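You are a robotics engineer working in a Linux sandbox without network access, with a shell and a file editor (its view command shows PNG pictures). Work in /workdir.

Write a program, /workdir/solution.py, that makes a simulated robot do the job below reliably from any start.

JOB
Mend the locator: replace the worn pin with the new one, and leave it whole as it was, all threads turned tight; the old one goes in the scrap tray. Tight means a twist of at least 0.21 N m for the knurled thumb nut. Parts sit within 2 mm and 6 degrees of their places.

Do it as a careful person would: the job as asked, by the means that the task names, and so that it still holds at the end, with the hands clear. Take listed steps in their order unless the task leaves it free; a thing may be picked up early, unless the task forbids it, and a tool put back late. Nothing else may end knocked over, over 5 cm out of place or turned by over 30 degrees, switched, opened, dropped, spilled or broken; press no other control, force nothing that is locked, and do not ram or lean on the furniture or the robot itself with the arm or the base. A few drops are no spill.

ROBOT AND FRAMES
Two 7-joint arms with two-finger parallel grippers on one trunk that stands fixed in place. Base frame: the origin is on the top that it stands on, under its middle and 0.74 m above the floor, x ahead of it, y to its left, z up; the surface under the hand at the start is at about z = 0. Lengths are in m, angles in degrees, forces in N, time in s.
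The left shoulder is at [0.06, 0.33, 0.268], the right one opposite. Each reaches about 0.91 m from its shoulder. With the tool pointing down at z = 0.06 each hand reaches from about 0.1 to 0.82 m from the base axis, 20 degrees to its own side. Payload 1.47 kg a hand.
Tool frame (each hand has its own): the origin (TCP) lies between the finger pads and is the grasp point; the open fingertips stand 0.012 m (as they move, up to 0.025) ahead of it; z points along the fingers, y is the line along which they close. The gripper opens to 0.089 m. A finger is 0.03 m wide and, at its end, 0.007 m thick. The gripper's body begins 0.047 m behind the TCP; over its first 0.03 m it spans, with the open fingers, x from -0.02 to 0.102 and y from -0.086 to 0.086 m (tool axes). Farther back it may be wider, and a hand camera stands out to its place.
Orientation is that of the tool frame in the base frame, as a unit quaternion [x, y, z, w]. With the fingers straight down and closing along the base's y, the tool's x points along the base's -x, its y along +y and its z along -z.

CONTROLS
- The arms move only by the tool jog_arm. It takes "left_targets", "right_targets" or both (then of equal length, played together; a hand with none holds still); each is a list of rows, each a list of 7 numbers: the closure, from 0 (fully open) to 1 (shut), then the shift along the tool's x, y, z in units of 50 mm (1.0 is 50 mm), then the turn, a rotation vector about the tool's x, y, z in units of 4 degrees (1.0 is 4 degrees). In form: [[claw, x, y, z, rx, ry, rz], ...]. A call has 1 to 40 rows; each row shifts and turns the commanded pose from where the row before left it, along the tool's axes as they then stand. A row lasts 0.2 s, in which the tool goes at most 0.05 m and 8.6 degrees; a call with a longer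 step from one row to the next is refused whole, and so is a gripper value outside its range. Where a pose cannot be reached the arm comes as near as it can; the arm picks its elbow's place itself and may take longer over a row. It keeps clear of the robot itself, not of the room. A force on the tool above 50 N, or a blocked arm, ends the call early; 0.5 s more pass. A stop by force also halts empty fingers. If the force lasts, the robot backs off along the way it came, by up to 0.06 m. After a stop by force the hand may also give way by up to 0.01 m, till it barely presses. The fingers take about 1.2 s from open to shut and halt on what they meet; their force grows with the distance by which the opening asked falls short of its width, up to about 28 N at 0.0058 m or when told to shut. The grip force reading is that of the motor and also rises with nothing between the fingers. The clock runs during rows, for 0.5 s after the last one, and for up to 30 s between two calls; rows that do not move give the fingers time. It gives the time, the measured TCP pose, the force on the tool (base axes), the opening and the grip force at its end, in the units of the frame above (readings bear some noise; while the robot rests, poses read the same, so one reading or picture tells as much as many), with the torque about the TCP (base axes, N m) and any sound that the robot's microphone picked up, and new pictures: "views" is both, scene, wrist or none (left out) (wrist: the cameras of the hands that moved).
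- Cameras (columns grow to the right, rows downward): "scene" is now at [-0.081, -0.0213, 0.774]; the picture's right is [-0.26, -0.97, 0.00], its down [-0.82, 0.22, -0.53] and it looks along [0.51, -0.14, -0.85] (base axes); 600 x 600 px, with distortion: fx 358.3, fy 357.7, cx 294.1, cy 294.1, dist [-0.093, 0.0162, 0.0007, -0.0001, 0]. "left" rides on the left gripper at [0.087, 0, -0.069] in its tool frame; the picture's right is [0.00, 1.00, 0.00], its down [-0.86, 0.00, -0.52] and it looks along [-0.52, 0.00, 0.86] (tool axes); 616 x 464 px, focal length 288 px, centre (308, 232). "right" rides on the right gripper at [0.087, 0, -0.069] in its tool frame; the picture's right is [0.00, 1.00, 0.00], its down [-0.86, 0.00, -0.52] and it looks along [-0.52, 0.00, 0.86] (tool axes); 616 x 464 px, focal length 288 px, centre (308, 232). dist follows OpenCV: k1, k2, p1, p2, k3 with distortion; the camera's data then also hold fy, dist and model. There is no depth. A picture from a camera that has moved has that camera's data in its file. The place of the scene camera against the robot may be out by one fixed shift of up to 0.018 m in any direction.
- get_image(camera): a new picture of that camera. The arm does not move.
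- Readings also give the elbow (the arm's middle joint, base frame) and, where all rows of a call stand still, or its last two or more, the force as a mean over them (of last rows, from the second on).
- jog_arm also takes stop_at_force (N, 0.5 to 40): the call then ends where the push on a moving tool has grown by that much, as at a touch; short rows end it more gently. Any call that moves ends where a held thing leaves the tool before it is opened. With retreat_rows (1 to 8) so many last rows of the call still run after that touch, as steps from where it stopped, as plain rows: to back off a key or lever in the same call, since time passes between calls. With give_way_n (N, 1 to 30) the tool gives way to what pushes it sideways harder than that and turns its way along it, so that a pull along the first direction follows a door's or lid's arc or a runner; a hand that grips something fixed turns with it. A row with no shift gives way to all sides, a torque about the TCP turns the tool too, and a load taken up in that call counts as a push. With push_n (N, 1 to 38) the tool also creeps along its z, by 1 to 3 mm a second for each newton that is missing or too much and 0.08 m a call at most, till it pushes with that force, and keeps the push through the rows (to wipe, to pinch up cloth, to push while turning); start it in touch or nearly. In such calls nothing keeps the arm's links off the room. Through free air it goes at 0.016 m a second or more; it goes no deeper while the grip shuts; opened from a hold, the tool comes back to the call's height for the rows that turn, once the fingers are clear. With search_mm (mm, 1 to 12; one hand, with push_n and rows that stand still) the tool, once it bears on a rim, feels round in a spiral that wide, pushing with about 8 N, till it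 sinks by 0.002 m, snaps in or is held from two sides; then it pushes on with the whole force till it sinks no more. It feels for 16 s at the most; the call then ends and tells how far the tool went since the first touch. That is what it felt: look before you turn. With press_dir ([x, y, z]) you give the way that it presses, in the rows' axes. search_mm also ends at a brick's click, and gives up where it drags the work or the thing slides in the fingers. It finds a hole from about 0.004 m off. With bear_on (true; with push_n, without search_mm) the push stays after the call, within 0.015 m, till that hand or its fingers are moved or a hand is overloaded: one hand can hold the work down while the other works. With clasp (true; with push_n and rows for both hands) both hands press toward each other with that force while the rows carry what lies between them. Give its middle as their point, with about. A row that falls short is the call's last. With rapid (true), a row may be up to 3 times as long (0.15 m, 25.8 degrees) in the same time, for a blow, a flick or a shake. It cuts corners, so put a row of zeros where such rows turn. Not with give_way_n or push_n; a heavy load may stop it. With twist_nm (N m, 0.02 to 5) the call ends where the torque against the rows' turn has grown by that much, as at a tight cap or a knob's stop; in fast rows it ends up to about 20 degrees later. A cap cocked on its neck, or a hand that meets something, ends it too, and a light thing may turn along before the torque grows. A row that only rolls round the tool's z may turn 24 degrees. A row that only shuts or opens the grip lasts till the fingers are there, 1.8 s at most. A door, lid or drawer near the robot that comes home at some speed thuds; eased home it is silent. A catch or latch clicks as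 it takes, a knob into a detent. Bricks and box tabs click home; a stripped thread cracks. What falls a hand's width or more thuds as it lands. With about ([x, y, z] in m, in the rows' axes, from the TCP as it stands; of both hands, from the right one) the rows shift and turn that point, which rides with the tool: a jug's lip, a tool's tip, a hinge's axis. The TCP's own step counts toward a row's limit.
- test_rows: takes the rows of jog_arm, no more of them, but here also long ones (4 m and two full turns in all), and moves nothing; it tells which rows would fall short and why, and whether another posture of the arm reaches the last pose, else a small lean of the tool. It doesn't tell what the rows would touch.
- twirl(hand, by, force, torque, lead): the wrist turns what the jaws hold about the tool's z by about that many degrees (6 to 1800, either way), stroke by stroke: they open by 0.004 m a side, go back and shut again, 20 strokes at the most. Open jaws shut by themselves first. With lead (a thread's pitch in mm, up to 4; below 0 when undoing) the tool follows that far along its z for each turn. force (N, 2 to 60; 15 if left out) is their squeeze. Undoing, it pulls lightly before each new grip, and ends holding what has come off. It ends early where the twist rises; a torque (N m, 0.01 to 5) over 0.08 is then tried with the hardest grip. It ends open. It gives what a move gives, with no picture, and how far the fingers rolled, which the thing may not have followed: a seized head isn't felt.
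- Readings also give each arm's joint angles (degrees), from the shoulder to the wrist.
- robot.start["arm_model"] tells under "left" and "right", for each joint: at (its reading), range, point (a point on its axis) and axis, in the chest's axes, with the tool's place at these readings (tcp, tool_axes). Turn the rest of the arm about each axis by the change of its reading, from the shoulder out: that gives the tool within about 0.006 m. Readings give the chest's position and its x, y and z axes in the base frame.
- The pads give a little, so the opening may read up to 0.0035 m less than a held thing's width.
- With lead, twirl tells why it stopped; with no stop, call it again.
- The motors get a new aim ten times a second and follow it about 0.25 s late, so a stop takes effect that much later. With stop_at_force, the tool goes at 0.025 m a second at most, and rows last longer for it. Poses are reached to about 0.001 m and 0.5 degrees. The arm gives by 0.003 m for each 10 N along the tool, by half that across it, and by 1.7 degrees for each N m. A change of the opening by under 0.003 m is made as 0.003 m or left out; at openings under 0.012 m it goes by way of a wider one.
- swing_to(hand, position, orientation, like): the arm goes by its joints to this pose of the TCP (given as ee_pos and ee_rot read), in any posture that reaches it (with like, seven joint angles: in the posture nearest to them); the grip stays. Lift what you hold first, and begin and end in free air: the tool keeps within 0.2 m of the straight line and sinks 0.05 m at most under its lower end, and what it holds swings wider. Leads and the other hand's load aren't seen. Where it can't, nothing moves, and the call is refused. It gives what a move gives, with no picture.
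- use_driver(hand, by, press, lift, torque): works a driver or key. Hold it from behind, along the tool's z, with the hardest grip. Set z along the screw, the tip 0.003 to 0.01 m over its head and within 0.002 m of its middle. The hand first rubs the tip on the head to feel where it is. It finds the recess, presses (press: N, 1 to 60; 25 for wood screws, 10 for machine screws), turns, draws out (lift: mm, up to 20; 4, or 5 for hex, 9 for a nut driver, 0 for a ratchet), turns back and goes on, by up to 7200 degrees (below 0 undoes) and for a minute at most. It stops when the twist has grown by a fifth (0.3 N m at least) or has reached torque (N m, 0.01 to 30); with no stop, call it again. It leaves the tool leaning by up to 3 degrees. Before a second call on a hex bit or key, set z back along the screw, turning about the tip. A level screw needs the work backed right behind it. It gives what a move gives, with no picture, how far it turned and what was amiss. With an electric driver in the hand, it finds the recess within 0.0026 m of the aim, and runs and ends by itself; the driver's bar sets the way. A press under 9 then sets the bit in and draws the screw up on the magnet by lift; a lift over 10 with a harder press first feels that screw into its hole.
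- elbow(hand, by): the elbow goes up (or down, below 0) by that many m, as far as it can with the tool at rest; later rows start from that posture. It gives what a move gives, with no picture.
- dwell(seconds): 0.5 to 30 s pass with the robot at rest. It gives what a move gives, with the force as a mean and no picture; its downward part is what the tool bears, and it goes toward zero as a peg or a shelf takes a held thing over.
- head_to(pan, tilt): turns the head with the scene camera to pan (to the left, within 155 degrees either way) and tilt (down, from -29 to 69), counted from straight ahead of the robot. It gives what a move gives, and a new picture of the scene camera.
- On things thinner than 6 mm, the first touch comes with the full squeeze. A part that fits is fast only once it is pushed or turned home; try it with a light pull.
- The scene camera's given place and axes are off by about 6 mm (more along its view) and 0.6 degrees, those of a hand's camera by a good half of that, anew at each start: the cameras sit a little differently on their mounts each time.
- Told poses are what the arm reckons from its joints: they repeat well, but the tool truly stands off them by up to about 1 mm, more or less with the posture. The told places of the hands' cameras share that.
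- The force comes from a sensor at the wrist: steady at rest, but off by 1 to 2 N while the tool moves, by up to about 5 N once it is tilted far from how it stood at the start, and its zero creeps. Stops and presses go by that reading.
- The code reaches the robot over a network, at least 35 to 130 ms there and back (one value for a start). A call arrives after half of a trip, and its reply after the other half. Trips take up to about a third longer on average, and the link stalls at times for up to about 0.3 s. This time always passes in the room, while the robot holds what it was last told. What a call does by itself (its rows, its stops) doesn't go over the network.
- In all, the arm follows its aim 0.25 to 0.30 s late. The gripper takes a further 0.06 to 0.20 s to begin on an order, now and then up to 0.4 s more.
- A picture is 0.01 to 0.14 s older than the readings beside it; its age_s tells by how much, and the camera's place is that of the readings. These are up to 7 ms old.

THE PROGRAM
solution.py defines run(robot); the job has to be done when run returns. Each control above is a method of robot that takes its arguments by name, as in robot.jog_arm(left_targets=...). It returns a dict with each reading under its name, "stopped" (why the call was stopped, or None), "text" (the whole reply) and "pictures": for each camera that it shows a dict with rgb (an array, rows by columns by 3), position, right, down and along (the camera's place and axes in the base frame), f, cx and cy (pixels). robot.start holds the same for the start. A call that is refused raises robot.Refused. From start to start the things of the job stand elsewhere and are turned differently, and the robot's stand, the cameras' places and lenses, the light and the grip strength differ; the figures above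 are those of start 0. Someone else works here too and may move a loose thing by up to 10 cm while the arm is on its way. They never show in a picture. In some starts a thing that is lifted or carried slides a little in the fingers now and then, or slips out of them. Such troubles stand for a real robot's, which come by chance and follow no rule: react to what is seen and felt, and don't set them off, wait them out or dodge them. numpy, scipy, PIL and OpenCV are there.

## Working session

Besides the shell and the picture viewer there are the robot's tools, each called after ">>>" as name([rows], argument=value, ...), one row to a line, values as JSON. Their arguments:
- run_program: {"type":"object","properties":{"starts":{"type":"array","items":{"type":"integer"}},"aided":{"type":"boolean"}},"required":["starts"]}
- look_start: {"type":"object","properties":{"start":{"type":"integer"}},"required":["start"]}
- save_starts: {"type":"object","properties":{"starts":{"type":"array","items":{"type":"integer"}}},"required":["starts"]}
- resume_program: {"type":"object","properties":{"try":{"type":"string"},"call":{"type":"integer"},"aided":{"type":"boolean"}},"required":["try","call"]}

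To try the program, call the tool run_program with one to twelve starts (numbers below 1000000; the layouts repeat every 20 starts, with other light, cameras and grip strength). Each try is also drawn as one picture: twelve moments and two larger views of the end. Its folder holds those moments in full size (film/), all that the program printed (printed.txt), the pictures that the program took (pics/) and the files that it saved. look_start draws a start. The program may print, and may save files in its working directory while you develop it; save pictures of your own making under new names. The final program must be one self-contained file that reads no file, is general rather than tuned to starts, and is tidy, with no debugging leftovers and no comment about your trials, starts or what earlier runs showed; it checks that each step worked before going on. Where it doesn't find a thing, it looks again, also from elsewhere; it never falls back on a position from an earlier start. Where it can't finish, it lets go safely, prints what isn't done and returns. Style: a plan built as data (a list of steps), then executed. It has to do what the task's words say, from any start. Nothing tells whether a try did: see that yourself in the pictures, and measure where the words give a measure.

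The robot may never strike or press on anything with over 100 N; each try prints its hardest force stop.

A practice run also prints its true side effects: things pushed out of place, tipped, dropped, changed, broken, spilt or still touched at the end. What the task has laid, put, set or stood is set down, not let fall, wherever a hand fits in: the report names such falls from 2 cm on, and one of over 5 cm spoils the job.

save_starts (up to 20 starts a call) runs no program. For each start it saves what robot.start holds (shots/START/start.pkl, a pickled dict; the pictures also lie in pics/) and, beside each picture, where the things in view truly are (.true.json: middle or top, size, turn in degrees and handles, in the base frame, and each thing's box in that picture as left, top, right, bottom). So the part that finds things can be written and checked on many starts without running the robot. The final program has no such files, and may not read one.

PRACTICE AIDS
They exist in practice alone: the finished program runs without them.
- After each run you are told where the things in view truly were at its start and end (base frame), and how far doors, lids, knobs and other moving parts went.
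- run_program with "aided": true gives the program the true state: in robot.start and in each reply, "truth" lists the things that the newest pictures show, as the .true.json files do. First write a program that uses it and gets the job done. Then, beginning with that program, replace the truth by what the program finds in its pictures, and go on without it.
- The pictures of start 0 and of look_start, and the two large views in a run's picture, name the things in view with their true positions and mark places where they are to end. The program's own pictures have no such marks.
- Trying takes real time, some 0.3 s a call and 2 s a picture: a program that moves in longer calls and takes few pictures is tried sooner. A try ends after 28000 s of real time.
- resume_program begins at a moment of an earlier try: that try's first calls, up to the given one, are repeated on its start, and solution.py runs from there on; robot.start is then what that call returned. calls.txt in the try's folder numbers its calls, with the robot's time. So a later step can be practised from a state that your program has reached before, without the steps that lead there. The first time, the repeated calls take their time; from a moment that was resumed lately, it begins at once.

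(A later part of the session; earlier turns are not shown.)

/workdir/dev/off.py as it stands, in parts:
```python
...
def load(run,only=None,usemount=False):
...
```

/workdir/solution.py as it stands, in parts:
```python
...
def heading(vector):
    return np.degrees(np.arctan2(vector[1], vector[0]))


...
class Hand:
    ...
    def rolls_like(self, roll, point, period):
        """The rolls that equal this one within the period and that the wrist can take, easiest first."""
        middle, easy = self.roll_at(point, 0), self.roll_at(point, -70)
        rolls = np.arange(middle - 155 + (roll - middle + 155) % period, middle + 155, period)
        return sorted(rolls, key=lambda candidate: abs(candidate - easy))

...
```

```bash
cd /workdir && sed -n 850,1260p solution.py
```

```text
        for part in resting:
            heights[self.chart.footprint(apply(part.pose, part.corners), 0.015)] = 0
        loose = [(part.shape.pieces, part.pose) for part in resting if part is not without]
        for pieces, pose in fixed + [(ROBOT, placed(0, 0, 0))] + loose:
            for piece in pieces:
                points = apply(pose, piece)
                heights = np.maximum(heights, self.chart.footprint(points) * points[:, 2].max())
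            if pose is self.tray:
                heights[self.chart.footprint(apply(pose, TRAY_INSIDE), 0.005)] = TRAY_FLOOR
        return heights

    def cloud(self, hand):
        """Points of the gripper and of what it holds, in the tool frame."""
        points = gripper_cloud(hand.opening)
        if hand.part:
            points = np.r_[points, apply(hand.part.grip, hand.part.body)]
        return points

    def route(self, hand, goal):
        """Stances that lead to the goal: up, across over whatever stands between, and down."""
        heights, cloud = ndimage.maximum_filter(self.heights(), 5), self.cloud(hand)
        start, end = np.hstack(hand.stance), np.hstack(goal)
        count = int(max(np.linalg.norm((end - start)[:2]) / 0.035, np.linalg.norm((end - start)[3:]) / 15)) + 2
        stances = [Stance(state[:3], *state[3:]) for state in np.linspace(start, end, count)]
        levels = np.array([stance.at[2] for stance in stances])
        need = levels + [0.015 - self.chart.headroom(heights, cloud, stance) for stance in stances]
        need = np.maximum(ndimage.maximum_filter1d(need, 3), levels)
        need = np.minimum(np.maximum.accumulate(need), np.maximum.accumulate(need[::-1])[::-1]).clip(0, CEILING)
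        return [stance._replace(at=at_height(stance.at, z)) for stance, z in zip(stances, need)] + [goal]

    def can_get_to(self, hand, goal):
        """Whether the arm reaches the goal from above; a hand at work is first taken out of the way."""
        if hand.reach(goal.at) > 0.78:
            return False
        self.make_way(hand)
        route = self.route(hand, goal)
        return hand.can_follow(route[:-2:max(1, len(route) // 8)] + route[-2:])

    def travel(self, hand, goal, within=0.012):
        self.make_way(hand)
        hand.parked = False
        hand.glide(*self.route(hand, goal), within=within)

    def hands_for(self, point):
        """The hands, that one first which is best placed to work at a point; the one already at work is preferred."""
        return sorted(self.hands, key=lambda hand: abs(hand.reach(point) - 0.42) + 0.15 * hand.parked)

    def make_way(self, hand):
        for other in self.hands:
            if other is not hand or hand.fell_short or hand.is_wound_up and not hand.part:
                self.park(other)

    def park(self, hand):
        spot = np.array([0.28, -0.48 * hand.side, 0.36])
        stance = Stance(spot, hand.roll_at(spot, -100), 0)
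        if not hand.parked and not hand.is_wound_up:
            hand.glide(*self.route(hand, stance), within=0.05)
        if hand.is_wound_up:
            hand.unwind(stance)
        hand.parked = True

    def above(self, hand, stance, gap=0.018):
        """The stance, raised until the tool is that far over everything under it."""
        headroom = self.chart.headroom(ndimage.maximum_filter(self.heights(), 5), self.cloud(hand), stance)
        return raised(stance, max(min(gap - headroom, CEILING - stance.at[2]), 0))

    # ------------------------------------------------------------ finding things

    def look(self, hand):
        view = hand.look()
        self.chart.carve(view)
        return view

    def scan(self, hand):
        """Views of the bench from high up, on this hand's side."""
        for x, y, roll in SURVEY_STATIONS:
            self.travel(hand, Stance(np.array([x, -y * hand.side, 0.38]), roll * hand.side, 0), within=0.05)
            yield self.look(hand)

    def survey(self):
        """Finds the locator and the tray, and lets each hand measure the locator for itself."""
        self.locator = None
        views = [view for hand in self.hands for view in self.scan(hand)]
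        rests = [placed(0, 0, 0, yaw) for yaw in range(0, 180, 10)]
        matches = sorted((match for view in views for match in view.spot(NUT_PAIR, rests)), key=lambda m: -m.score)
        if not matches or matches[0].score < 0.6:
            raise Trouble("the locator was not found")
        self.note_locator(matches[0].pose)
        for hand in self.hands[::-1]:
            views += self.study(hand)
        self.chart.clear()
        for view in views:
            self.chart.carve(view)
        self.note_locator(self.hands[0].locator)
        if not self.spot_tray(views):
            raise Trouble("the scrap tray was not found")
        self.note_new_pin(views)
        self.note_leaflet(views)

    def note_locator(self, pose):
        self.locator = pose
        for part in self.parts.values():
            if part.seated:
                part.pose = compose(pose, part.seat)

    def study(self, hand):
        """Looks at the locator from several sides, to measure both it and how the camera sits."""
        views = []
        for x, y, z, wrist, tilt in STUDY_STATIONS:
            roll = hand.roll_at(self.locator.at, wrist)
            self.travel(hand, Stance(at_height(self.locator.at, z) + attitude(roll) @ [x, y, 0], roll, tilt))
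            views.append(self.look(hand))
        share, hand.locator = calibrate(views, self.locator)
        if share < 0.65:
            raise Trouble(f"the {hand.name} camera does not see the locator clearly")
        return views

    def spot_tray(self, views):
        """Finds the tray in whichever view shows it best; False if none does."""
        rests = [placed(0, 0, 0, yaw) for yaw in range(0, 180, 15)]
        matches = [(match, view) for view in views for match in view.spot(TRAY, rests)[:1] if match.score > 0.3]
        return any(self.confirm_tray(view, match.pose) for match, view in sorted(matches, key=lambda m: -m[0].score))

    def confirm_tray(self, view, rough):
        change, share = fit(lambda change: [(view, TRAY, slid(rough, change), [])], [0.02, 0.02, 10], (24, 12, 6, 4))
        if share > 0.5:
            self.tray = slid(rough, change)
        return share > 0.5

    def find_tray(self, hand):
        """Measures the tray anew from where the hand is; looks round for it if it is no longer there."""
        view = self.look(hand)
        if not (self.confirm_tray(view, self.tray) or self.spot_tray([view])
                or any(self.spot_tray([view]) for view in self.scan(hand))):
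            raise Trouble("the scrap tray was not found")
        return view

    def note_new_pin(self, views):
        """The new pin stands in its holder where most views agree on it."""
        pin, rest = self.parts["new pin"], placed(0, 0, HOLDER_FLOOR)
        head = Shape("brass", PIN_PIECES[:2])
        matches = [match for view in views for match in view.spot(head, [rest])[:2] if match.score > 0.5]
        agreement = [sum(other.score for other in matches if np.linalg.norm(other.pose.at - match.pose.at) < 0.008)
                     for match in matches]
        pin.lost = not matches or max(agreement) < 2
        pin.pose = placed(*self.locator.at) if pin.lost else matches[int(np.argmax(agreement))].pose
        self.holder = None if pin.lost else placed(*pin.pose.at[:2], 0)

    def note_leaflet(self, views):
        """The chart alone takes the leaning leaflet for a wall; its outline, if seen well, tells where it slopes."""
        rough = self.chart.patch_like(LEAFLET[0], range(-30, 31, 3))
        change, share = fit(lambda change: [(view, LEAFLET_FOOT, slid(rough, change), []) for view in views],
                            [0.02, 0.02, 5], (24, 12, 6, 3))
        self.leaflet = slid(rough, change) if share > 0.15 else None

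    def confirm(self, view, part):
        """Measures a part anew near where it is thought to rest; False if it is not there."""
        start, is_round = part.pose, not part.is_bar and abs(part.pose.axes[2, 2]) > 0.8

        def moved(change):
            return nudged(slid(start, change), [0, 0, change[3], 0, 0, 0])

        change, share = fit(lambda change: [(view, part.shape, moved(change), [])],
                            [0.005, 0.005, 0.01 if is_round else 5, 0.001 if part.is_bar else 0.0003], (12, 6, 3, 2))
        if share < part.clarity or view.overlap(part.shape, moved(change)) < 0.6:
            return False
        part.pose = slid(start, change)
        return True

    def sightings(self, views, part):
        """Places at which the part may lie in these views, best first."""
        heights, found = self.heights(without=part), []
        rests = list(part.rests(0.0, part.flat)) + ([placed(0, 0, HOLDER_FLOOR)] if part.shape is NEW_PIN else [])
        for score, pose in sorted((m for view in views for m in view.spot(part.shape, rests)), key=lambda m: -m.score):
            middle = apply(pose, part.corners).mean(axis=0)
            if (score > 0.35 and all(np.linalg.norm(middle - other) > 0.025 for _, other in found)
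                    and self.chart.lookup(heights, middle) < 0.1 and self.chart.is_on_table(middle)
                    and self.is_vacant(part, pose)):
                found.append((score + overlap_in(views, part, pose), middle))
        return [middle for _, middle in sorted(found, key=lambda pair: -pair[0])]

    def views_round(self, point, height, wrists):
        """Views of a place from several sides. The hand stays clear of the robot's trunk and of the back wall."""
        over, views = np.array([np.clip(point[0], *VIEW_RANGE), point[1], point[2] + height]), []
        for hand in self.hands_for(over):
            for wrist in sorted(wrists, key=lambda wrist: abs(hand.roll_at(over, wrist) - hand.roll)):
                stance = self.above(hand, Stance(over, hand.roll_at(over, wrist), 0))
                if self.can_get_to(hand, stance):
                    self.travel(hand, stance)
                    views.append(self.look(hand))
            if len(views) > 1:
                break
        return views

    def likely_places(self, part):
        """Where to look for a part: round the place where it was last, then all over the bench."""
        last, top = apply(part.pose, part.hold), at_height(self.locator.at, POST_TOP)
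        if np.linalg.norm((last - top)[:2]) < 0.1 and last[2] > POST_TOP:
            yield top
        yield from self.sightings(self.views_round(at_height(last, 0), 0.27, (-110, 30)), part)[:2]
        yield from (at_height(last, 0), top)
        for hand in self.hands:
            yield from self.sightings(list(self.scan(hand)), part)[:3]
        yield self.tray.at

    def search(self, part):
        """Looks for a part until it is found and measured."""
        part.lost, part.seated, tried = True, False, []
        for point in self.likely_places(part):
            if all(np.linalg.norm(point - other) > 0.04 for other in tried):
                tried.append(point)
                if self.examine(part, point):
                    return
        raise Trouble(f"the {part.name} was not found")

    def examine(self, part, point):
        """Looks closely at a place; True if the part is near it, in whichever pose."""
        views = self.views_round(point, 0.12, (-125, -10, 105))
        if np.linalg.norm(point - self.tray.at) < 0.15:
            self.spot_tray(views)
        share, pose = measure(views, part, point, self.levels_at(point, part), lambda at: self.is_vacant(part, at))
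        if len(views) < 2 or share < part.clarity:
            return False
        end_for_end = part.is_bar and pose.axes[:, 0] @ part.pose.axes[:, 0] < 0 and abs(pose.axes[2, 2]) > 0.99
        part.pose, part.lost = slid(pose, [0, 0, 180 * end_for_end]), False
        ends = apply(compose(invert(compose(self.locator, part.seat)), pose), [[0, 0, 0], [0, 0, 0.02]])
        part.seated = np.abs(ends - [[0, 0, 0], [0, 0, 0.02]]).max() < 0.002
        if part.shape is NEW_PIN and lean_of(pose) < 10 and abs(pose.at[2] - HOLDER_FLOOR) < 0.002:
            self.holder = placed(*pose.at[:2], 0)
        return True

    def is_vacant(self, part, pose):
        """False if the part's twin, the other nut, is known to be at this place."""
        return all(np.linalg.norm(apply(other.pose, other.hold) - apply(pose, part.hold)) > 0.02
                   for other in self.parts.values()
                   if other is not part and other.shape is part.shape and not other.hand and not other.lost)

    def levels_at(self, point, part):
        """The heights of what a part at this place may rest on."""
        near = np.linalg.norm(self.chart.cells - point[:2], axis=-1) < 0.03
        if self.leaflet:
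            near &= ~self.chart.footprint(apply(self.leaflet, LEAFLET[0]))
        levels = {0.0, *self.heights(without=part)[near].round(3)}
        if point[2] >= POST_TOP:
            levels |= {part.seat.at[2], STUD_TOP}
        if part.shape is NEW_PIN:
            levels.add(HOLDER_FLOOR)
        return sorted(level for level in levels if level <= STUD_TOP)

    # ------------------------------------------------------------ taking and leaving

    def resting_tilts(self, part, grip):
        """The tilts in which a part so gripped can be left: (quarter turns from how it is wanted, tilt).

        The worn pin is wanted lying; it is laid down at a slope, foot first.
        """
        turns = ((0, 70), (0, -70), (1, 0)) if part.shape is WORN_PIN else ((0, 0), (1, 90), (1, -90), (2, 180))
        least = -50 if part.shape is NEW_PIN else -22 if part.shape is WORN_PIN else TABLE_TILTS[0]
        tilts = [(lack, wrap(upright_tilt(grip) + by)) for lack, by in turns]
        return sorted(((lack, tilt) for lack, tilt in tilts
                       if least <= tilt <= TABLE_TILTS[1] and hang(part, grip, tilt) < 0.012),
                      key=lambda ending: (ending[0], abs(ending[1])))

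    def holds(self, part, pose):
        """Hands, rolls and points with which to take a part, each with the cost of its awkwardness.

        A nut that is not flat can also be taken askew or by its faces, if only to bring it into the open.
        """
        is_round = not part.is_bar and abs(pose.axes[2, 2]) > 0.8
        square = 90 - heading(pose.axes[:, 1]) if part.is_bar else 0 if is_round else -heading(pose.axes[:, 2])
        period = 15 if is_round or part.is_nut else 180
        aside = 0.028 if part.is_bar else 0.006 if part.is_pin else 0.0105
        shifts = (0,) if part.seated else () if part.is_bar and is_banked(pose) else (0, aside, -aside)
        for hand, shift in product(self.hands, shifts):
            for order, roll in enumerate(hand.rolls_like(square, pose.at, period)):
                along = pose.axes[:, 0] if part.is_bar else attitude(roll)[:, 0]
                askew = 0 if is_round else abs(wrap(roll - square, 180))
                cost = order * period / 30 + 90 * bool(shift) + 30 * min(askew, 110 - askew)
                yield hand, roll, apply(pose, part.hold) + shift * along + 0.005 * (askew > 70) * UP, cost

    def grasps(self, part, pose):
        """The ways to take a part that lies in this pose without touching anything else, best first."""
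        heights, options, tip = self.heights(without=part), [], fingertip(part.width)
        widened = ndimage.maximum_filter(heights, 5)
        clouds = {gap: gripper_cloud(part.width, part.width + gap) for gap in (0.02, 0.009)}
        body, goal = body_cloud(FULL_OPENING), (self.tray if part.shape is WORN_PIN else self.locator).at
        for (hand, roll, hold, cost), tilt in product(self.holds(part, pose), GRASP_TILTS):
            stance = Stance(hold - (tip - part.depth) * attitude(roll, tilt)[:, 2], roll, tilt)
            shorts = {gap: max(0.0019 - self.chart.headroom(heights, clouds[gap], stance), 0) for gap in clouds}
            gap = min(shorts, key=shorts.get)
            stance = raised(stance, shorts[gap])
            drop = part.depth * np.cos(np.radians(tilt)) + 0.015 * abs(np.sin(np.radians(tilt))) - shorts[gap]
            grip = compose(invert(pose_of(stance)), pose)
            endings = self.resting_tilts(part, grip)
            if drop < 0.003 or not endings or squirts_out(part, grip):
                continue
            if hand.reach(hold) > 0.76 or part.has_failed(hand, roll, tilt):
                continue
            stretch = max(abs(hand.reach(hold) - 0.44) - 0.16, 0) + max(hand.reach(goal) - 0.6, 0)
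            cost += (200 * endings[0][0] + max(abs(endings[0][1]), abs(tilt)) + 3000 * shorts[gap]
                     + 15 * (part.is_bar and self.is_back_to_front(part, hand, roll))
                     + 10 * (self.chart.headroom(widened, body, stance) < 0.005)
                     + 10 * (self.chart.headroom(widened, clouds[gap], stance) < 0) + 20 * (gap < 0.02)
                     + 20 * (hand.side < 0) + 400 * stretch + 25 * hand.is_cramped(stance)
                     + 700 * self.chart.crowds_wrist(heights, stance))
            options.append((cost, Grasp(hand, stance, part.width + gap)))
        return [grasp for _, grasp in sorted(options, key=lambda option: option[0])]

    def is_back_to_front(self, part, hand, roll):
        """Whether a bar so taken needs the more awkward roll to go on the locator the way round that it was."""
        easy = hand.rolls_like(-heading(self.locator.axes[:, 0]), self.locator.at, 180)[0]
        return abs(wrap(roll + heading(part.pose.axes[:, 0]) - heading(self.locator.axes[:, 0]) - easy)) > 90

    def approach(self, part):
        """Brings an open hand over the part; gives the hand and the stance in which to take it."""
        for _ in range(4):
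            if part.lost:
                self.search(part)
            grasps = (grasp for grasp in self.grasps(part, part.pose)[:25] if self.can_get_to(grasp.hand, grasp.stance))
            hand, stance, opening = next(grasps, Grasp(None, None, None))
            if not hand:
                self.draw_out(part)
                continue
            part.bad_grasps.append((hand.name, stance.roll, stance.tilt))
            hand.open_to(opening)
            self.travel(hand, self.above(hand, stance))
            before = part.pose
            if part.seated:
                part.pose = compose(hand.locator, part.seat)
            elif not self.confirm(self.look(hand), part):
                part.lost = True
                continue
            change = compose(part.pose, invert(before))
            return hand, Stance(apply(change, stance.at), stance.roll - heading(change.axes[:, 0]), stance.tilt)
        raise Trouble(f"the {part.name} is not where it seemed to be")

    def freeing_shifts(self, part):
        """Shifts, shortest first, that bring a part to where it can be taken, or that tip a bar off its edge."""
        heights, body = self.heights(without=part), apply(part.pose, part.body)
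        if part.is_bar and is_banked(part.pose):
            yield from (length * turn("z", heading(part.pose.axes[:, 2]))[:, 0] for length in (-0.045, 0.045))
        for length, bearing in product((0.02, 0.04, 0.07, 0.10, 0.14), range(0, 360, 30)):
            shift = length * turn("z", bearing)[:, 0]
            clashes = [np.sum(self.chart.lookup(heights, body + share * shift) > body[:, 2] + 0.005)
                       for share in np.linspace(0, 1, 9)]
            if max(clashes) == clashes[0] and self.grasps(part, slid(part.pose, shift)):
                yield shift

    def drags(self, part):
        """Hands, stances and shifts with which shut fingertips on a part can free it and touch nothing else."""
        heights, cloud = self.heights(without=part), gripper_cloud(0)
        middle = apply(part.pose, part.body.mean(axis=0)) + 0.004 * UP
        length = part.pose.axes[:, 0 if part.is_bar else 2]
        for shift in self.freeing_shifts(part):
            aside = 0.007 * shift / np.linalg.norm(shift) if part.is_nut else 0.035 * length
            touches = sorted((middle, middle + aside, middle - aside), key=lambda touch: -touch @ shift)
            for touch, tilt, hand in product(touches, GRASP_TILTS, self.hands_for(middle)):
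                for roll in hand.rolls_like(0, touch, 15):
                    tool = cloud @ attitude(roll, tilt).T
                    tip = tool[tool[:, 2] < tool[:, 2].min() + 0.001].mean(axis=0)
                    stroke = [Stance(touch - tip + share * shift, roll, tilt) for share in np.linspace(0, 1, 9)]
                    is_clear = all(self.chart.headroom(heights, cloud, stance) > 0 for stance in stroke)
                    if is_clear and not part.has_failed(hand, roll, tilt):
                        yield hand, stroke[0], shift

    def draw_out(self, part):
        """Drags a part on the table that cannot be taken where and as it lies. It has to be looked for afterwards."""
        is_lying = part.pose.at[2] < 0.06 and not (part.is_pin and lean_of(part.pose) < 10)
        drags = (drag for drag in islice(self.drags(part), 25 * is_lying) if self.can_get_to(*drag[:2]))
        hand, stance, shift = next(drags, (None, None, None))
        if hand:
            part.bad_grasps.append((hand.name, stance.roll, stance.tilt))
            hand.open_to(0)
            self.travel(hand, self.above(hand, stance))
            if hand.feel(stance.at[2] - hand.aim.at[2] - 0.003, 3):
                hand.drag(shift)
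        part.lost, part.bad_grasps = not part.seated, []
        if not hand:
            raise Trouble(f"no hand can get at the {part.name}")

    def take(self, part):
        """Grips a part and lifts it clear."""
        hand, stance = self.approach(part)
        hand.settle(stance._replace(at=at_height(stance.at, hand.aim.at[2])), 0.0008)
        if hand.feel(stance.at[2] - hand.aim.at[2], 5, 0.005) and hand.pose.at[2] > stance.at[2] + 0.003:
            raise Trouble(f"the fingers met something on their way to the {part.name}")
        hand.settle(stance, 0.0008)
        hand.open_to(0)
        if not part.least_width < hand.opening < part.width + 0.003:
            raise part.astray("is not between the fingers")
        self.note_grip(hand, part, part.pose)
        lift = self.above(hand, hand.stance).at[2] - hand.aim.at[2]
        if hand.feel(lift, 20, 0.005):
            raise Trouble(f"the {part.name} sticks")
        part.seated = False
        self.check_grip(part)

    def note_grip(self, hand, part, pose):
        """Works out how a part that stood at this pose lies in the jaws that have just shut on it."""
        grip = compose(invert(hand.pose), pose)
        if part.is_bar:
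            across = grip.axes[:, 1] * np.sign(grip.axes[1, 1])
            squaring = np.degrees(np.cross(across, [0, 1, 0]))
        else:
            squaring = np.degrees(np.cross(grip.axes[:, 2], grip.axes[:, 2] * [1, 0, 1]))
        part.grip = nudged(grip, [0, -apply(grip, part.hold)[1], 0, *squaring], part.hold)
        part.hand, hand.part, part.bad_grasps = hand, part, []
        if not part.is_bar and not part.seated:
            part.grip, _ = held_pose(self.look(hand), part, fresh=True)

    def check_grip(self, part):
```

```bash
cd /workdir && sed -n 1260,1662p solution.py
```

```text
    def check_grip(self, part):
        """Makes sure that the part is still held, and measures how it has slid; False if that is not seen well."""
        if part.hand.opening < part.least_width:
            raise Trouble(f"the {part.name} slipped out of the fingers")
        if part.hand.opening < part.width - 0.006:
            return False
        view = self.look(part.hand)
        grip, share = held_pose(view, part)
        pose = compose(view.tool, grip)
        is_clear = shows_bore(view, pose) if part.is_nut and lean_of(pose) < 20 else share > part.clarity
        if is_clear:
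            part.grip = grip
        return is_clear

    def insist_on_grip(self, part):
        if not self.check_grip(part):
            self.set_down(part)
            raise part.astray("did not sit properly in the fingers")

    def stance_for(self, part, point, roll, tilt):
        """The stance that brings the held part's foot over the point, and its lowest edge to the point's height."""
        pose = compose(Pose(attitude(roll, tilt), np.zeros(3)), part.grip)
        return Stance(point - at_height(pose.at, apply(pose, part.corners)[:, 2].min()), roll, tilt)

    def foot(self, part):
        """The height of the held part's lowest edge."""
        return apply(compose(part.hand.pose, part.grip), part.corners)[:, 2].min()

    def let_go(self, part):
        hand = part.hand
        part.pose, part.hand, hand.part = compose(hand.pose, part.grip), None, None
        hand.open_to(part.width + (0.007 if part.is_nut and part.seated else 0.016))
        hand.glide(self.above(hand, hand.stance), step=0.015)

    def free_spots(self, part):
        """Places on the table with room for the part, and for the hand and wrist straight over it, best first."""
        hand, heights, cells = part.hand, self.heights(), self.chart.cells
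        room = ndimage.distance_transform_edt(heights < 0.002) * Chart.CELL - np.abs(part.corners[:, :2]).max()
        space = ndimage.distance_transform_edt(heights < 0.06) * Chart.CELL
        brink = ndimage.distance_transform_edt(~self.chart.beside_table()) * Chart.CELL
        score = (2 * np.minimum(space, 0.21) + 3 * np.minimum(room, 0.06) + 1.5 * np.minimum(brink, 0.12)
                 - 0.25 * np.linalg.norm(cells - self.locator.at[:2], axis=-1) - 3 * np.maximum(0.25 - cells[..., 0], 0)
                 - 3 * np.maximum(np.abs(hand.reach(cells) - 0.45) - 0.11, 0))
        score[(room < 0.015) | (ndimage.distance_transform_edt(heights < 0.18) * Chart.CELL < 0.145)] = -np.inf
        for _ in range(20):
            best = np.unravel_index(score.argmax(), score.shape)
            if np.isfinite(score[best]):
                yield np.r_[cells[best], 0]
            score[np.linalg.norm(cells - cells[best], axis=-1) < 0.05] = -np.inf

    def landing(self, part, stances):
        """The first of the stances for leaving the part that is clear and in reach."""
        heights, body = ndimage.maximum_filter(self.heights(), 3), body_cloud(part.width + 0.03)
        for stance in sorted(stances, key=lambda s: (self.chart.crowds_wrist(heights, s), part.hand.is_cramped(s))):
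            if self.chart.headroom(heights, body, stance) > 0.002 and self.can_get_to(part.hand, raised(stance, 0.003)):
                return stance
        raise Trouble(f"there is no place to leave the {part.name}")

    def lower(self, part, level):
        """Lowers the held part until it or the fingers touch, and lets go."""
        self.check_grip(part)
        part.hand.feel(level - 0.012 - self.foot(part), 3)
        if apply(part.hand.pose, self.cloud(part.hand))[:, 2].min() > level + 0.012:
            raise Trouble(f"something is in the way under the {part.name}")
        self.let_go(part)
        part.pose = laid(part, part.pose, level)

    def set_down(self, part, swing=0):
        """Leaves the held part on a free place of the table, as near to upright as it can, turned by about `swing`."""
        hand, spots = part.hand, list(self.free_spots(part))
        tilts = [tilt for _, tilt in self.resting_tilts(part, part.grip) if tilt >= TABLE_TILTS[0]] + [0]
        stance = self.landing(part, (
            self.stance_for(part, point, roll, tilt) for tilt, point in product(tilts, spots) for roll in
            sorted(hand.rolls_like(hand.roll, point, 45), key=lambda roll: abs(wrap(roll - hand.roll - swing)))))
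        self.travel(hand, raised(stance, 0.015))
        self.lower(part, 0.0)
        part.lost = not self.confirm(self.look(hand), part)

    def fetch(self, part):
        """Ends with the part held so that it can be fitted; rights it on the table if need be."""
        for swing in (0, 0, 180, 90, -90):
            if not part.hand:
                self.take(part)
            lack, tilt = (self.resting_tilts(part, part.grip) + [(1, 0)])[0]
            aside, slant = (0.012, 6) if part.is_bar else (0.002, 3)
            if lack == 0 and (part.is_pin or abs(apply(part.grip, part.hold)[0]) < aside and abs(tilt) < slant):
                return tilt
            self.set_down(part, swing)
        raise Trouble(f"the {part.name} could not be taken squarely")

    # ------------------------------------------------------------ nuts

    def grip_nut(self, nut, wrist):
        """Grips a nut on its stud with the wrist wound that far in the way of tightening.

        Gives the hand, and the twist that its wrist read with the jaws still open.
        """
        hand = self.hands_for(self.locator.at)[0]
        axis = apply(hand.locator, nut.seat.at)
        stance = Stance(at_height(axis, STROKE_Z), hand.roll_at(axis, wrist * hand.side), 0)
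        hand.open_to(STROKE_OPENING)
        if np.linalg.norm(hand.aim.at - stance.at) > 0.01:
            self.travel(hand, raised(stance, 0.045)._replace(roll=hand.roll_at(axis, -60)))
            hand.twist(stance.roll - hand.roll)
            hand.settle(raised(stance, 0.025))
            if hand.feel(-0.025, 5):
                raise nut.astray("is not as it should be on its stud")
        else:
            hand.twist(stance.roll - hand.roll)
        hand.settle(stance, 0.0008)
        idle = hand.reading("torque")[2]
        hand.open_to(0)
        if abs(hand.opening - nut.width + 0.001) > 0.004:
            raise nut.astray("is not between the fingers")
        return hand, idle

    def comes_off(self, hand, level):
        """Pulls lightly on the gripped nut, which the tool holds at about this level, until it lifts or holds back."""
        for pull in (0.003, 0.0045, 0.006):
            hand.glide(raised(hand.stance, level + pull - hand.aim.at[2]), step=0.002)
            if hand.pose.at[2] > level + 0.0018:
                return True
            if hand.reading("force")[2] < -2.5:
                break
        return False

    def unscrew(self, nut):
        """Turns a nut off its stud, and ends holding it."""
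        for _ in range(14):
            hand, _ = self.grip_nut(nut, STROKE / 2)
            level = hand.pose.at[2] + PITCH * STROKE / 360
            if hand.twist(-STROKE, -PITCH * STROKE / 360):
                raise Trouble(f"the {nut.name} does not turn")
            if self.comes_off(hand, level):
                axis = apply(hand.locator, nut.seat.at)
                self.note_grip(hand, nut, placed(*axis[:2], THREAD_START + hand.pose.at[2] - level))
                nut.seated = False
                hand.glide(raised(hand.stance, 0.012), step=0.004)
                hand.twist(hand.roll_at(axis, -70) - hand.roll)
                hand.glide(self.above(hand, hand.stance))
                self.check_grip(nut)
                return
        raise Trouble(f"the {nut.name} does not come off")

    def catches(self, hand):
        """Gives the nut that the hand has set on a stud one stroke; True if the thread then holds it."""
        level = hand.pose.at[2] - PITCH * STROKE / 360
        hand.glide(raised(hand.stance, -0.001))
        hand.twist(STROKE, PITCH * STROKE / 360, twist_nm=0.15)
        return not self.comes_off(hand, level)

    def start_nut(self, nut):
        """Sets a held nut on its stud and starts it on the thread; where it does not go, tries a little aside."""
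        hand = nut.hand
        axis = apply(hand.locator, nut.seat.at)
        roll = hand.roll_at(axis, -STROKE / 2 * hand.side)
        self.travel(hand, self.above(hand, self.stance_for(nut, at_height(axis, STUD_TOP), roll, 0)))
        for aside in NUT_AIMS:
            self.insist_on_grip(nut)
            hand.settle(self.stance_for(nut, at_height(axis + aside, STUD_TOP + 0.003), roll, 0))
            hand.feel(THREAD_START - 0.008 - self.foot(nut), 2.5, 0.002)
            if self.foot(nut) < STUD_TOP - 0.001 and self.catches(hand):
                nut.pose, nut.seated, nut.hand, hand.part = compose(self.locator, nut.seat), True, None, None
                hand.open_to(STROKE_OPENING)
                return
            hand.glide(raised(hand.stance, 0.015), step=0.005)
            hand.twist(roll - hand.roll)
        self.set_down(nut)
        raise Trouble(f"the {nut.name} does not catch on its thread")

    def run_down(self, nut):
        """Turns a nut down its stud, stroke by stroke, until the twist rises."""
        for _ in range(14):
            hand, _ = self.grip_nut(nut, -STROKE / 2)
            if hand.twist(STROKE, PITCH * STROKE / 360, twist_nm=0.1):
                return
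        self.unscrew(nut)
        raise Trouble(f"the {nut.name} does not draw tight")

    def tighten(self, nut):
        """Turns a nut on in small steps until the wrist, at rest, feels a firm twist, and gives that twist.

        If the jaws slip before it is firm, a safe margin over tight will do.
        """
        (hand, idle), twist = self.grip_nut(nut, -70), 0.0
        for wanted in [FIRM] * 22 + [TIGHT + 0.05] * 14:
            hand.twist(5 if twist < 0.12 else 3)
            twist = hand.reading("torque")[2] - idle
            if twist >= wanted:
                break
        hand.open_to(STROKE_OPENING)
        hand.glide(raised(hand.stance, 0.045), step=0.015)
        if twist < wanted:
            raise Trouble(f"the {nut.name} is not tight")
        if self.rise(hand, nut) > 0.002:
            self.unscrew(nut)
            raise Trouble(f"the {nut.name} jammed before it was down")
        return twist

    # ------------------------------------------------------------ steps

    def take_off(self, name):
        """Takes a part off the locator and leaves it on the table."""
        part = self.parts[name]
        if part.lost:
            self.search(part)
        if part.seated and part.is_nut:
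            self.unscrew(part)
        elif not part.hand and self.chart.lookup(self.heights(without=part), apply(part.pose, part.body)).any():
            self.take(part)
        if part.hand:
            self.set_down(part)

    def scrap(self, name):
        """Lays a pin in the scrap tray, unless it is seen to lie there."""
        pin = self.parts[name]
        if pin.hand or pin.seated or not self.shows_in_tray(pin):
            self.hover_over_tray(pin, self.fetch(pin))
            self.lower(pin, TRAY_FLOOR)
            if not self.shows_in_tray(pin):
                raise Trouble(f"the {pin.name} is not seen in the tray")

    def hover_over_tray(self, pin, tilt):
        """Brings the middle of the held pin over that of the tray, along the tray if there is room for the hand."""
        hand = pin.hand
        for _ in range(4):
            tray = self.tray
            rolls = [roll for askew in (0, 30, -30, 60, -60, 90)
                     for roll in hand.rolls_like(askew - heading(tray.axes[:, 0]), tray.at, 180)]
            halves = [attitude(roll, tilt) @ pin.grip.axes[:, 2] * [0.045, 0.045, 0] for roll in rolls]
            stance = self.landing(pin, (self.stance_for(pin, at_height(tray.at, TRAY_FLOOR) - half, roll, tilt)
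                                        for roll, half in zip(rolls, halves)))
            self.travel(hand, self.above(hand, stance, 0.04))
            hover = hand.aim
            self.find_tray(hand)
            if hand.aim is hover and np.abs(apply(self.tray, TRAY_INSIDE) - apply(tray, TRAY_INSIDE)).max() < 0.005:
                return
        raise Trouble("the scrap tray is not where it seemed to be")

    def shows_in_tray(self, pin):
        """Whether a dark patch of the pin's size shows on the tray's floor; if not, the pin counts as lost."""
        hand = self.hands_for(self.tray.at)[0]
        for wrist in (-70, -140, 20):
            stance = Stance(at_height(self.tray.at, 0.16), hand.roll_at(self.tray.at, wrist), 0)
            self.travel(hand, self.above(hand, stance))
            if 0.04 < self.find_tray(hand).share_of("dark", Shape("dark", [TRAY_INSIDE]), self.tray) < 0.2:
                return True
        pin.lost = True
        return False

    def put_on(self, name):
        """Fits the pin, the plate or the block."""
        part = self.parts[name]
        if part.lost:
            self.search(part)
        if not part.seated:
            stance = self.hover_over_seat(part, self.fetch(part))
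            self.insist_on_grip(part)
            rim = at_height(compose(part.hand.locator, part.seat).at, PIN_TOP if part.is_bar else POST_TOP)
            part.hand.settle(self.stance_for(part, rim + 0.003 * UP, stance.roll, upright_tilt(part.grip)))
            self.slide_home(part)
            part.seated = True
            self.let_go(part)
            part.pose = compose(self.locator, part.seat)
        self.check_seat(part)

    def hover_over_seat(self, part, tilt):
        """Brings a held part over the locator, a bar the way round that it was if the arm allows."""
        hand = part.hand
        seat = compose(hand.locator, part.seat)
        if part.is_bar:
            length = attitude(0, tilt) @ part.grip.axes[:, 0]
            rolls = [roll for half in (0, 180) for roll in
                     hand.rolls_like(half + heading(length) - heading(seat.axes[:, 0]), seat.at, 360)]
        else:
            rolls = hand.rolls_like(-heading(seat.axes[:, 0]), seat.at, 180 if abs(tilt) < 6 else 30)
        stance = self.landing(part, (self.stance_for(part, seat.at + 0.002 * UP, roll, tilt) for roll in rolls))
        self.travel(hand, self.above(hand, stance, 0.012))
        return stance

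    def is_down(self, part):
        """Whether the held part has reached its seat; where it seems not to have, it may have slid in the fingers."""
        limit = part.seat.at[2] + 0.0018
        return self.foot(part) < limit or self.check_grip(part) and self.foot(part) < limit

    def slide_home(self, part):
        """Eases the held part down to its seat, groping for the way wherever it catches."""
        part.hand.feel(part.seat.at[2] - 0.003 - self.foot(part), 4)
        for _ in range(3):
            if self.is_down(part):
                return
            part.hand.grope()
        if not self.is_down(part):
            raise Trouble(f"the {part.name} does not go right down")

    def screw_on(self, name):
        """Screws a nut on and tightens it; one that has been tightened before is only tried again."""
        nut = self.parts[name]
        if not nut.seated:
            self.twists.pop(name, None)
            self.fetch(nut)
            self.start_nut(nut)
        if not self.twists.pop(name, None):
            self.run_down(nut)
        self.twists[name] = self.tighten(nut)

    def rise(self, hand, part):
        """How far a part on the locator stands over its seat; looks again from other sides if it is not seen well."""
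        seat = compose(hand.locator, part.seat)
        others = [(other.shape, compose(hand.locator, other.seat)) for other in self.parts.values()
                  if other.seated and other is not part]
        rises = []
        for wrist in (None, -120, -20, 80):
            if wrist or np.linalg.norm((hand.aim.at - seat.at)[:2]) > 0.05:
                self.travel(hand, Stance(at_height(seat.at, 0.21), hand.roll_at(seat.at, wrist or -70), 0))
            rise, share = seated_rise(self.look(hand), part, seat, others)
            if share > 0.4:
                if abs(rise) < 0.002:
                    return rise
                rises.append(rise)
        if not rises:
            raise part.astray("is not seen on the locator")
        return np.median(rises)

    def check_seat(self, part):
        if abs(self.rise(self.hands_for(self.locator.at)[0], part)) > 0.002:
            raise part.astray("does not sit down in its place")

    def withdraw(self):
        for hand in self.hands:
            self.park(hand)

    def stand_back(self):
        """Leaves on the table whatever is still held, and takes the hands clear."""
        self.recover()
        for hand in self.hands:
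            if hand.part:
                self.set_down(hand.part)
        self.withdraw()

    def recover(self):
        """After trouble: notes what has been lost, lets go of what is stuck, and gets the hands clear."""
        for hand in self.hands:
            part = hand.part
            if part and hand.opening < part.least_width:
                part.pose, part.hand, hand.part = compose(hand.pose, part.grip), None, None
                part.lost, part.seated = True, False
            if not hand.parked:
                if not hand.part and hand.closure > 0.9:
                    hand.open_to(hand.opening + 0.008)
                hand.adopt_pose()
                if hand.feel(self.above(hand, hand.stance).at[2] - hand.aim.at[2], 20) and hand.part:
                    part.seated, part.lost = part.is_nut, not part.is_nut
                    self.let_go(part)


# ---------------------------------------------------------------- the plan

Step = namedtuple("Step", "aim skill arguments")

PLAN = [
    Step("find the locator, the new pin and the scrap tray", Job.survey, ()),
    Step("take off the first nut", Job.take_off, ("first nut",)),
    Step("take off the second nut", Job.take_off, ("second nut",)),
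    Step("take off the rest block", Job.take_off, ("rest block",)),
    Step("take off the keeper plate", Job.take_off, ("keeper plate",)),
    Step("lay the worn pin in the scrap tray", Job.scrap, ("worn pin",)),
    Step("fit the new pin", Job.put_on, ("new pin",)),
    Step("fit the keeper plate", Job.put_on, ("keeper plate",)),
    Step("fit the rest block", Job.put_on, ("rest block",)),
    Step("screw on the first nut", Job.screw_on, ("first nut",)),
    Step("screw on the second nut", Job.screw_on, ("second nut",)),
    Step("make sure that the first nut is still tight", Job.screw_on, ("first nut",)),
    Step("make sure that the worn pin still lies in the tray", Job.scrap, ("worn pin",)),
    Step("take the hands clear", Job.withdraw, ()),
]
GIVE_UP = Step("let go safely", Job.stand_back, ())
ATTEMPTS = 8


def carry_out(job, step):
    """Does a step, trying again after trouble, now and then from a fresh start; False if it could not be done."""
    for attempt in range(ATTEMPTS):
        try:
            if attempt % 3 == 2:
                job.stand_back()
            elif attempt:
                job.recover()
            step.skill(job, *step.arguments)
            return True
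        except (Trouble, job.robot.Refused) as trouble:
            print(f"{step.aim}: {trouble}")
    return False


def run(robot):
    job = Job(robot)
    for number, step in enumerate(PLAN):
        if not carry_out(job, step):
            carry_out(job, GIVE_UP)
            print("Not done: " + "; ".join(left.aim for left in PLAN[number:]))
            return
    print("The locator is mended: " + ", ".join(f"{name} at {twist:.2f} N m" for name, twist in job.twists.items()))
```

```bash
cd /workdir && ls dev && cat dev/build.sh && grep -n "def hover_over_seat" -A 14 dev/*.py | head -40; ls shots | head -3; f=$(ls shots/*/pics/*scene*.true.json | head -1); python3 -c "
import json,sys
d=json.load(open('$f'))
for t in (d if isinstance(d,list) else d.get('things',d)): print(t)
"
```

```text
badnut.py
bak_a
bak_b
build.sh
cases.py
drops.py
drops2.py
e1.py
e2.py
e3.py
e4.py
e5.py
e6.py
e7.py
e8.py
ev.sh
final_a.py.txt
final_b.py.txt
hooks.py
jobat.py
lastviews.py
lefty.py
lib.py
log.sh
mc.py
mont.py
moved.py
off.py
p0_head.py
p1_shapes.py
p1_vision.py
p2_hand.py
p3_chart.py
p4_job.py
p5_plan.py
pick.py
rep.py
resume.sh
slid.py
stats.py
stress.py
summ.py
tm.py
#!/bin/bash
# build.sh [final]: final = without hooks
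cd /workdir
if [ "$1" = final ]; then cat dev/p[0-9]_*.py > solution.py; else cat dev/p[0-9]_*.py dev/hooks.py $1 > solution.py; fi
python -c "import solution" && rm -rf __pycache__ && wc -l solution.py
dev/p4_job.py:716:    def hover_over_seat(self, part, tilt):
dev/p4_job.py-717-        """Brings a held part over the locator, a bar the way round that it was if the arm allows."""
dev/p4_job.py-718-        hand = part.hand
dev/p4_job.py-719-        seat = compose(hand.locator, part.seat)
dev/p4_job.py-720-        if part.is_bar:
dev/p4_job.py-721-            length = attitude(0, tilt) @ part.grip.axes[:, 0]
dev/p4_job.py-722-            rolls = [roll for half in (0, 180) for roll in
dev/p4_job.py-723-                     hand.rolls_like(half + heading(length) - heading(seat.axes[:, 0]), seat.at, 360)]
dev/p4_job.py-724-        else:
dev/p4_job.py-725-            rolls = hand.rolls_like(-heading(seat.axes[:, 0]), seat.at, 180 if abs(tilt) < 6 else 30)
dev/p4_job.py-726-        stance = self.landing(part, (self.stance_for(part, seat.at + 0.002 * UP, roll, tilt) for roll in rolls))
dev/p4_job.py-727-        self.travel(hand, self.above(hand, stance, 0.012))
dev/p4_job.py-728-        return stance
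dev/p4_job.py-729-
dev/p4_job.py-730-    def is_down(self, part):
0
1
10
{'name': 'new pin', 'centre': [0.34, 0.15, 0.053], 'size': [0.022, 0.022, 0.09], 'yaw': -90.0, 'tilt': 0, 'foot_top_z': [0.008, 0.098], 'box': [176, 315, 191, 335]}
{'name': 'blue keeper plate', 'centre': [0.285, -0.05, 0.11], 'size': [0.124, 0.05, 0.012], 'yaw': -90.0, 'tilt': 0, 'foot_top_z': [0.104, 0.116], 'box': [240, 297, 302, 332]}
{'name': 'black rest block', 'centre': [0.285, -0.05, 0.127], 'size': [0.116, 0.042, 0.022], 'yaw': -90.0, 'tilt': 0, 'foot_top_z': [0.116, 0.138], 'box': [241, 295, 300, 327]}
{'name': 'knurled thumb nut', 'centre': [0.285, -0.008, 0.141], 'size': [0.028, 0.028, 0.018], 'yaw': -90.0, 'tilt': 0, 'foot_top_z': [0.132, 0.15], 'box': [243, 303, 257, 318]}
{'name': 'knurled thumb nut', 'centre': [0.285, -0.092, 0.141], 'size': [0.028, 0.028, 0.018], 'yaw': -90.0, 'tilt': 0, 'foot_top_z': [0.132, 0.15], 'box': [283, 294, 296, 309]}
{'name': 'worn pin', 'centre': [0.285, -0.05, 0.124], 'size': [0.022, 0.022, 0.09], 'yaw': -90.0, 'tilt': 0, 'foot_top_z': [0.079, 0.169], 'box': [265, 299, 274, 311]}
{'name': 'loc scrap', 'top': [0.408, -0.337, 0.004], 'size': [0.144, 0.114], 'yaw': -126.0}
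{'name': 'leaflet', 'centre': [0.543, 0.077, 0.133], 'size': [0.42, 0.193, 0.265], 'yaw': -91.0, 'tilt': 0, 'foot_top_z': [0.0, 0.265], 'box': [86, 160, 290, 311]}
{'name': 'scrap tray', 'centre': [0.408, -0.337, 0.018], 'size': [0.15, 0.12, 0.035], 'yaw': -126.0, 'tilt': 0, 'foot_top_z': [0.0, 0.035], 'box': [335, 241, 400, 295]}
```

```bash
cd /workdir && ls runs/054_start6027/pics | grep png | tr '\n' ' '
```

```text
000_left.png 000_right.png 000_scene.png 005_right.png 007_right.png 010_right.png 012_right.png 016_left.png 019_left.png 022_left.png 024_left.png 027_left.png 029_left.png 032_left.png 034_left.png 037_left.png 039_left.png 044_right.png 046_right.png 049_right.png 051_right.png 054_right.png 056_right.png 141_right.png 145_right.png 149_right.png 221_right.png 225_right.png 229_right.png 241_right.png 244_right.png 248_right.png 260_right.png 263_right.png 267_right.png 278_right.png 281_right.png 282_right.png 288_right.png 292_right.png 299_right.png 301_right.png 304_right.png 311_right.png 315_right.png 322_right.png 325_right.png 330_right.png 334_right.png 338_right.png 346_right.png 349_right.png 356_right.png 361_right.png 367_right.png 369_right.png 371_right.png 438_right.png 442_right.png 450_right.png 452_right.png 454_right.png 523_right.png 535_right.png 537_right.png 
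```

```bash
cd /workdir && python3 - <<'E'
p='dev/p4_job.py'
s=open(p).read()
a='''        """Brings a held part over the locator, a bar the way round that it was if the arm allows."""'''
b='''        """Brings a held part over the locator, turned the way that it was if the arm allows."""'''
c='''            rolls = hand.rolls_like(-heading(seat.axes[:, 0]), seat.at, 180 if abs(tilt) < 6 else 30)'''
d='''            rolls = sorted(hand.rolls_like(hand.roll, seat.at, 30), key=lambda roll: abs(roll - hand.roll))'''
assert s.count(a)==1 and s.count(c)==1
open(p,'w').write(s.replace(a,b).replace(c,d))
E
dev/build.sh final && diff dev/final_b.py.txt solution.py; md5sum solution.py; cp solution.py dev/final_c.py.txt
```

```text
1662 solution.py
1527c1527
<         """Brings a held part over the locator, a bar the way round that it was if the arm allows."""
---
>         """Brings a held part over the locator, turned the way that it was if the arm allows."""
1535c1535
<             rolls = hand.rolls_like(-heading(seat.axes[:, 0]), seat.at, 180 if abs(tilt) < 6 else 30)
---
>             rolls = sorted(hand.rolls_like(hand.roll, seat.at, 30), key=lambda roll: abs(roll - hand.roll))
3af4aa9f9f4ff0c9a3274150d3ee4344  solution.py
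```

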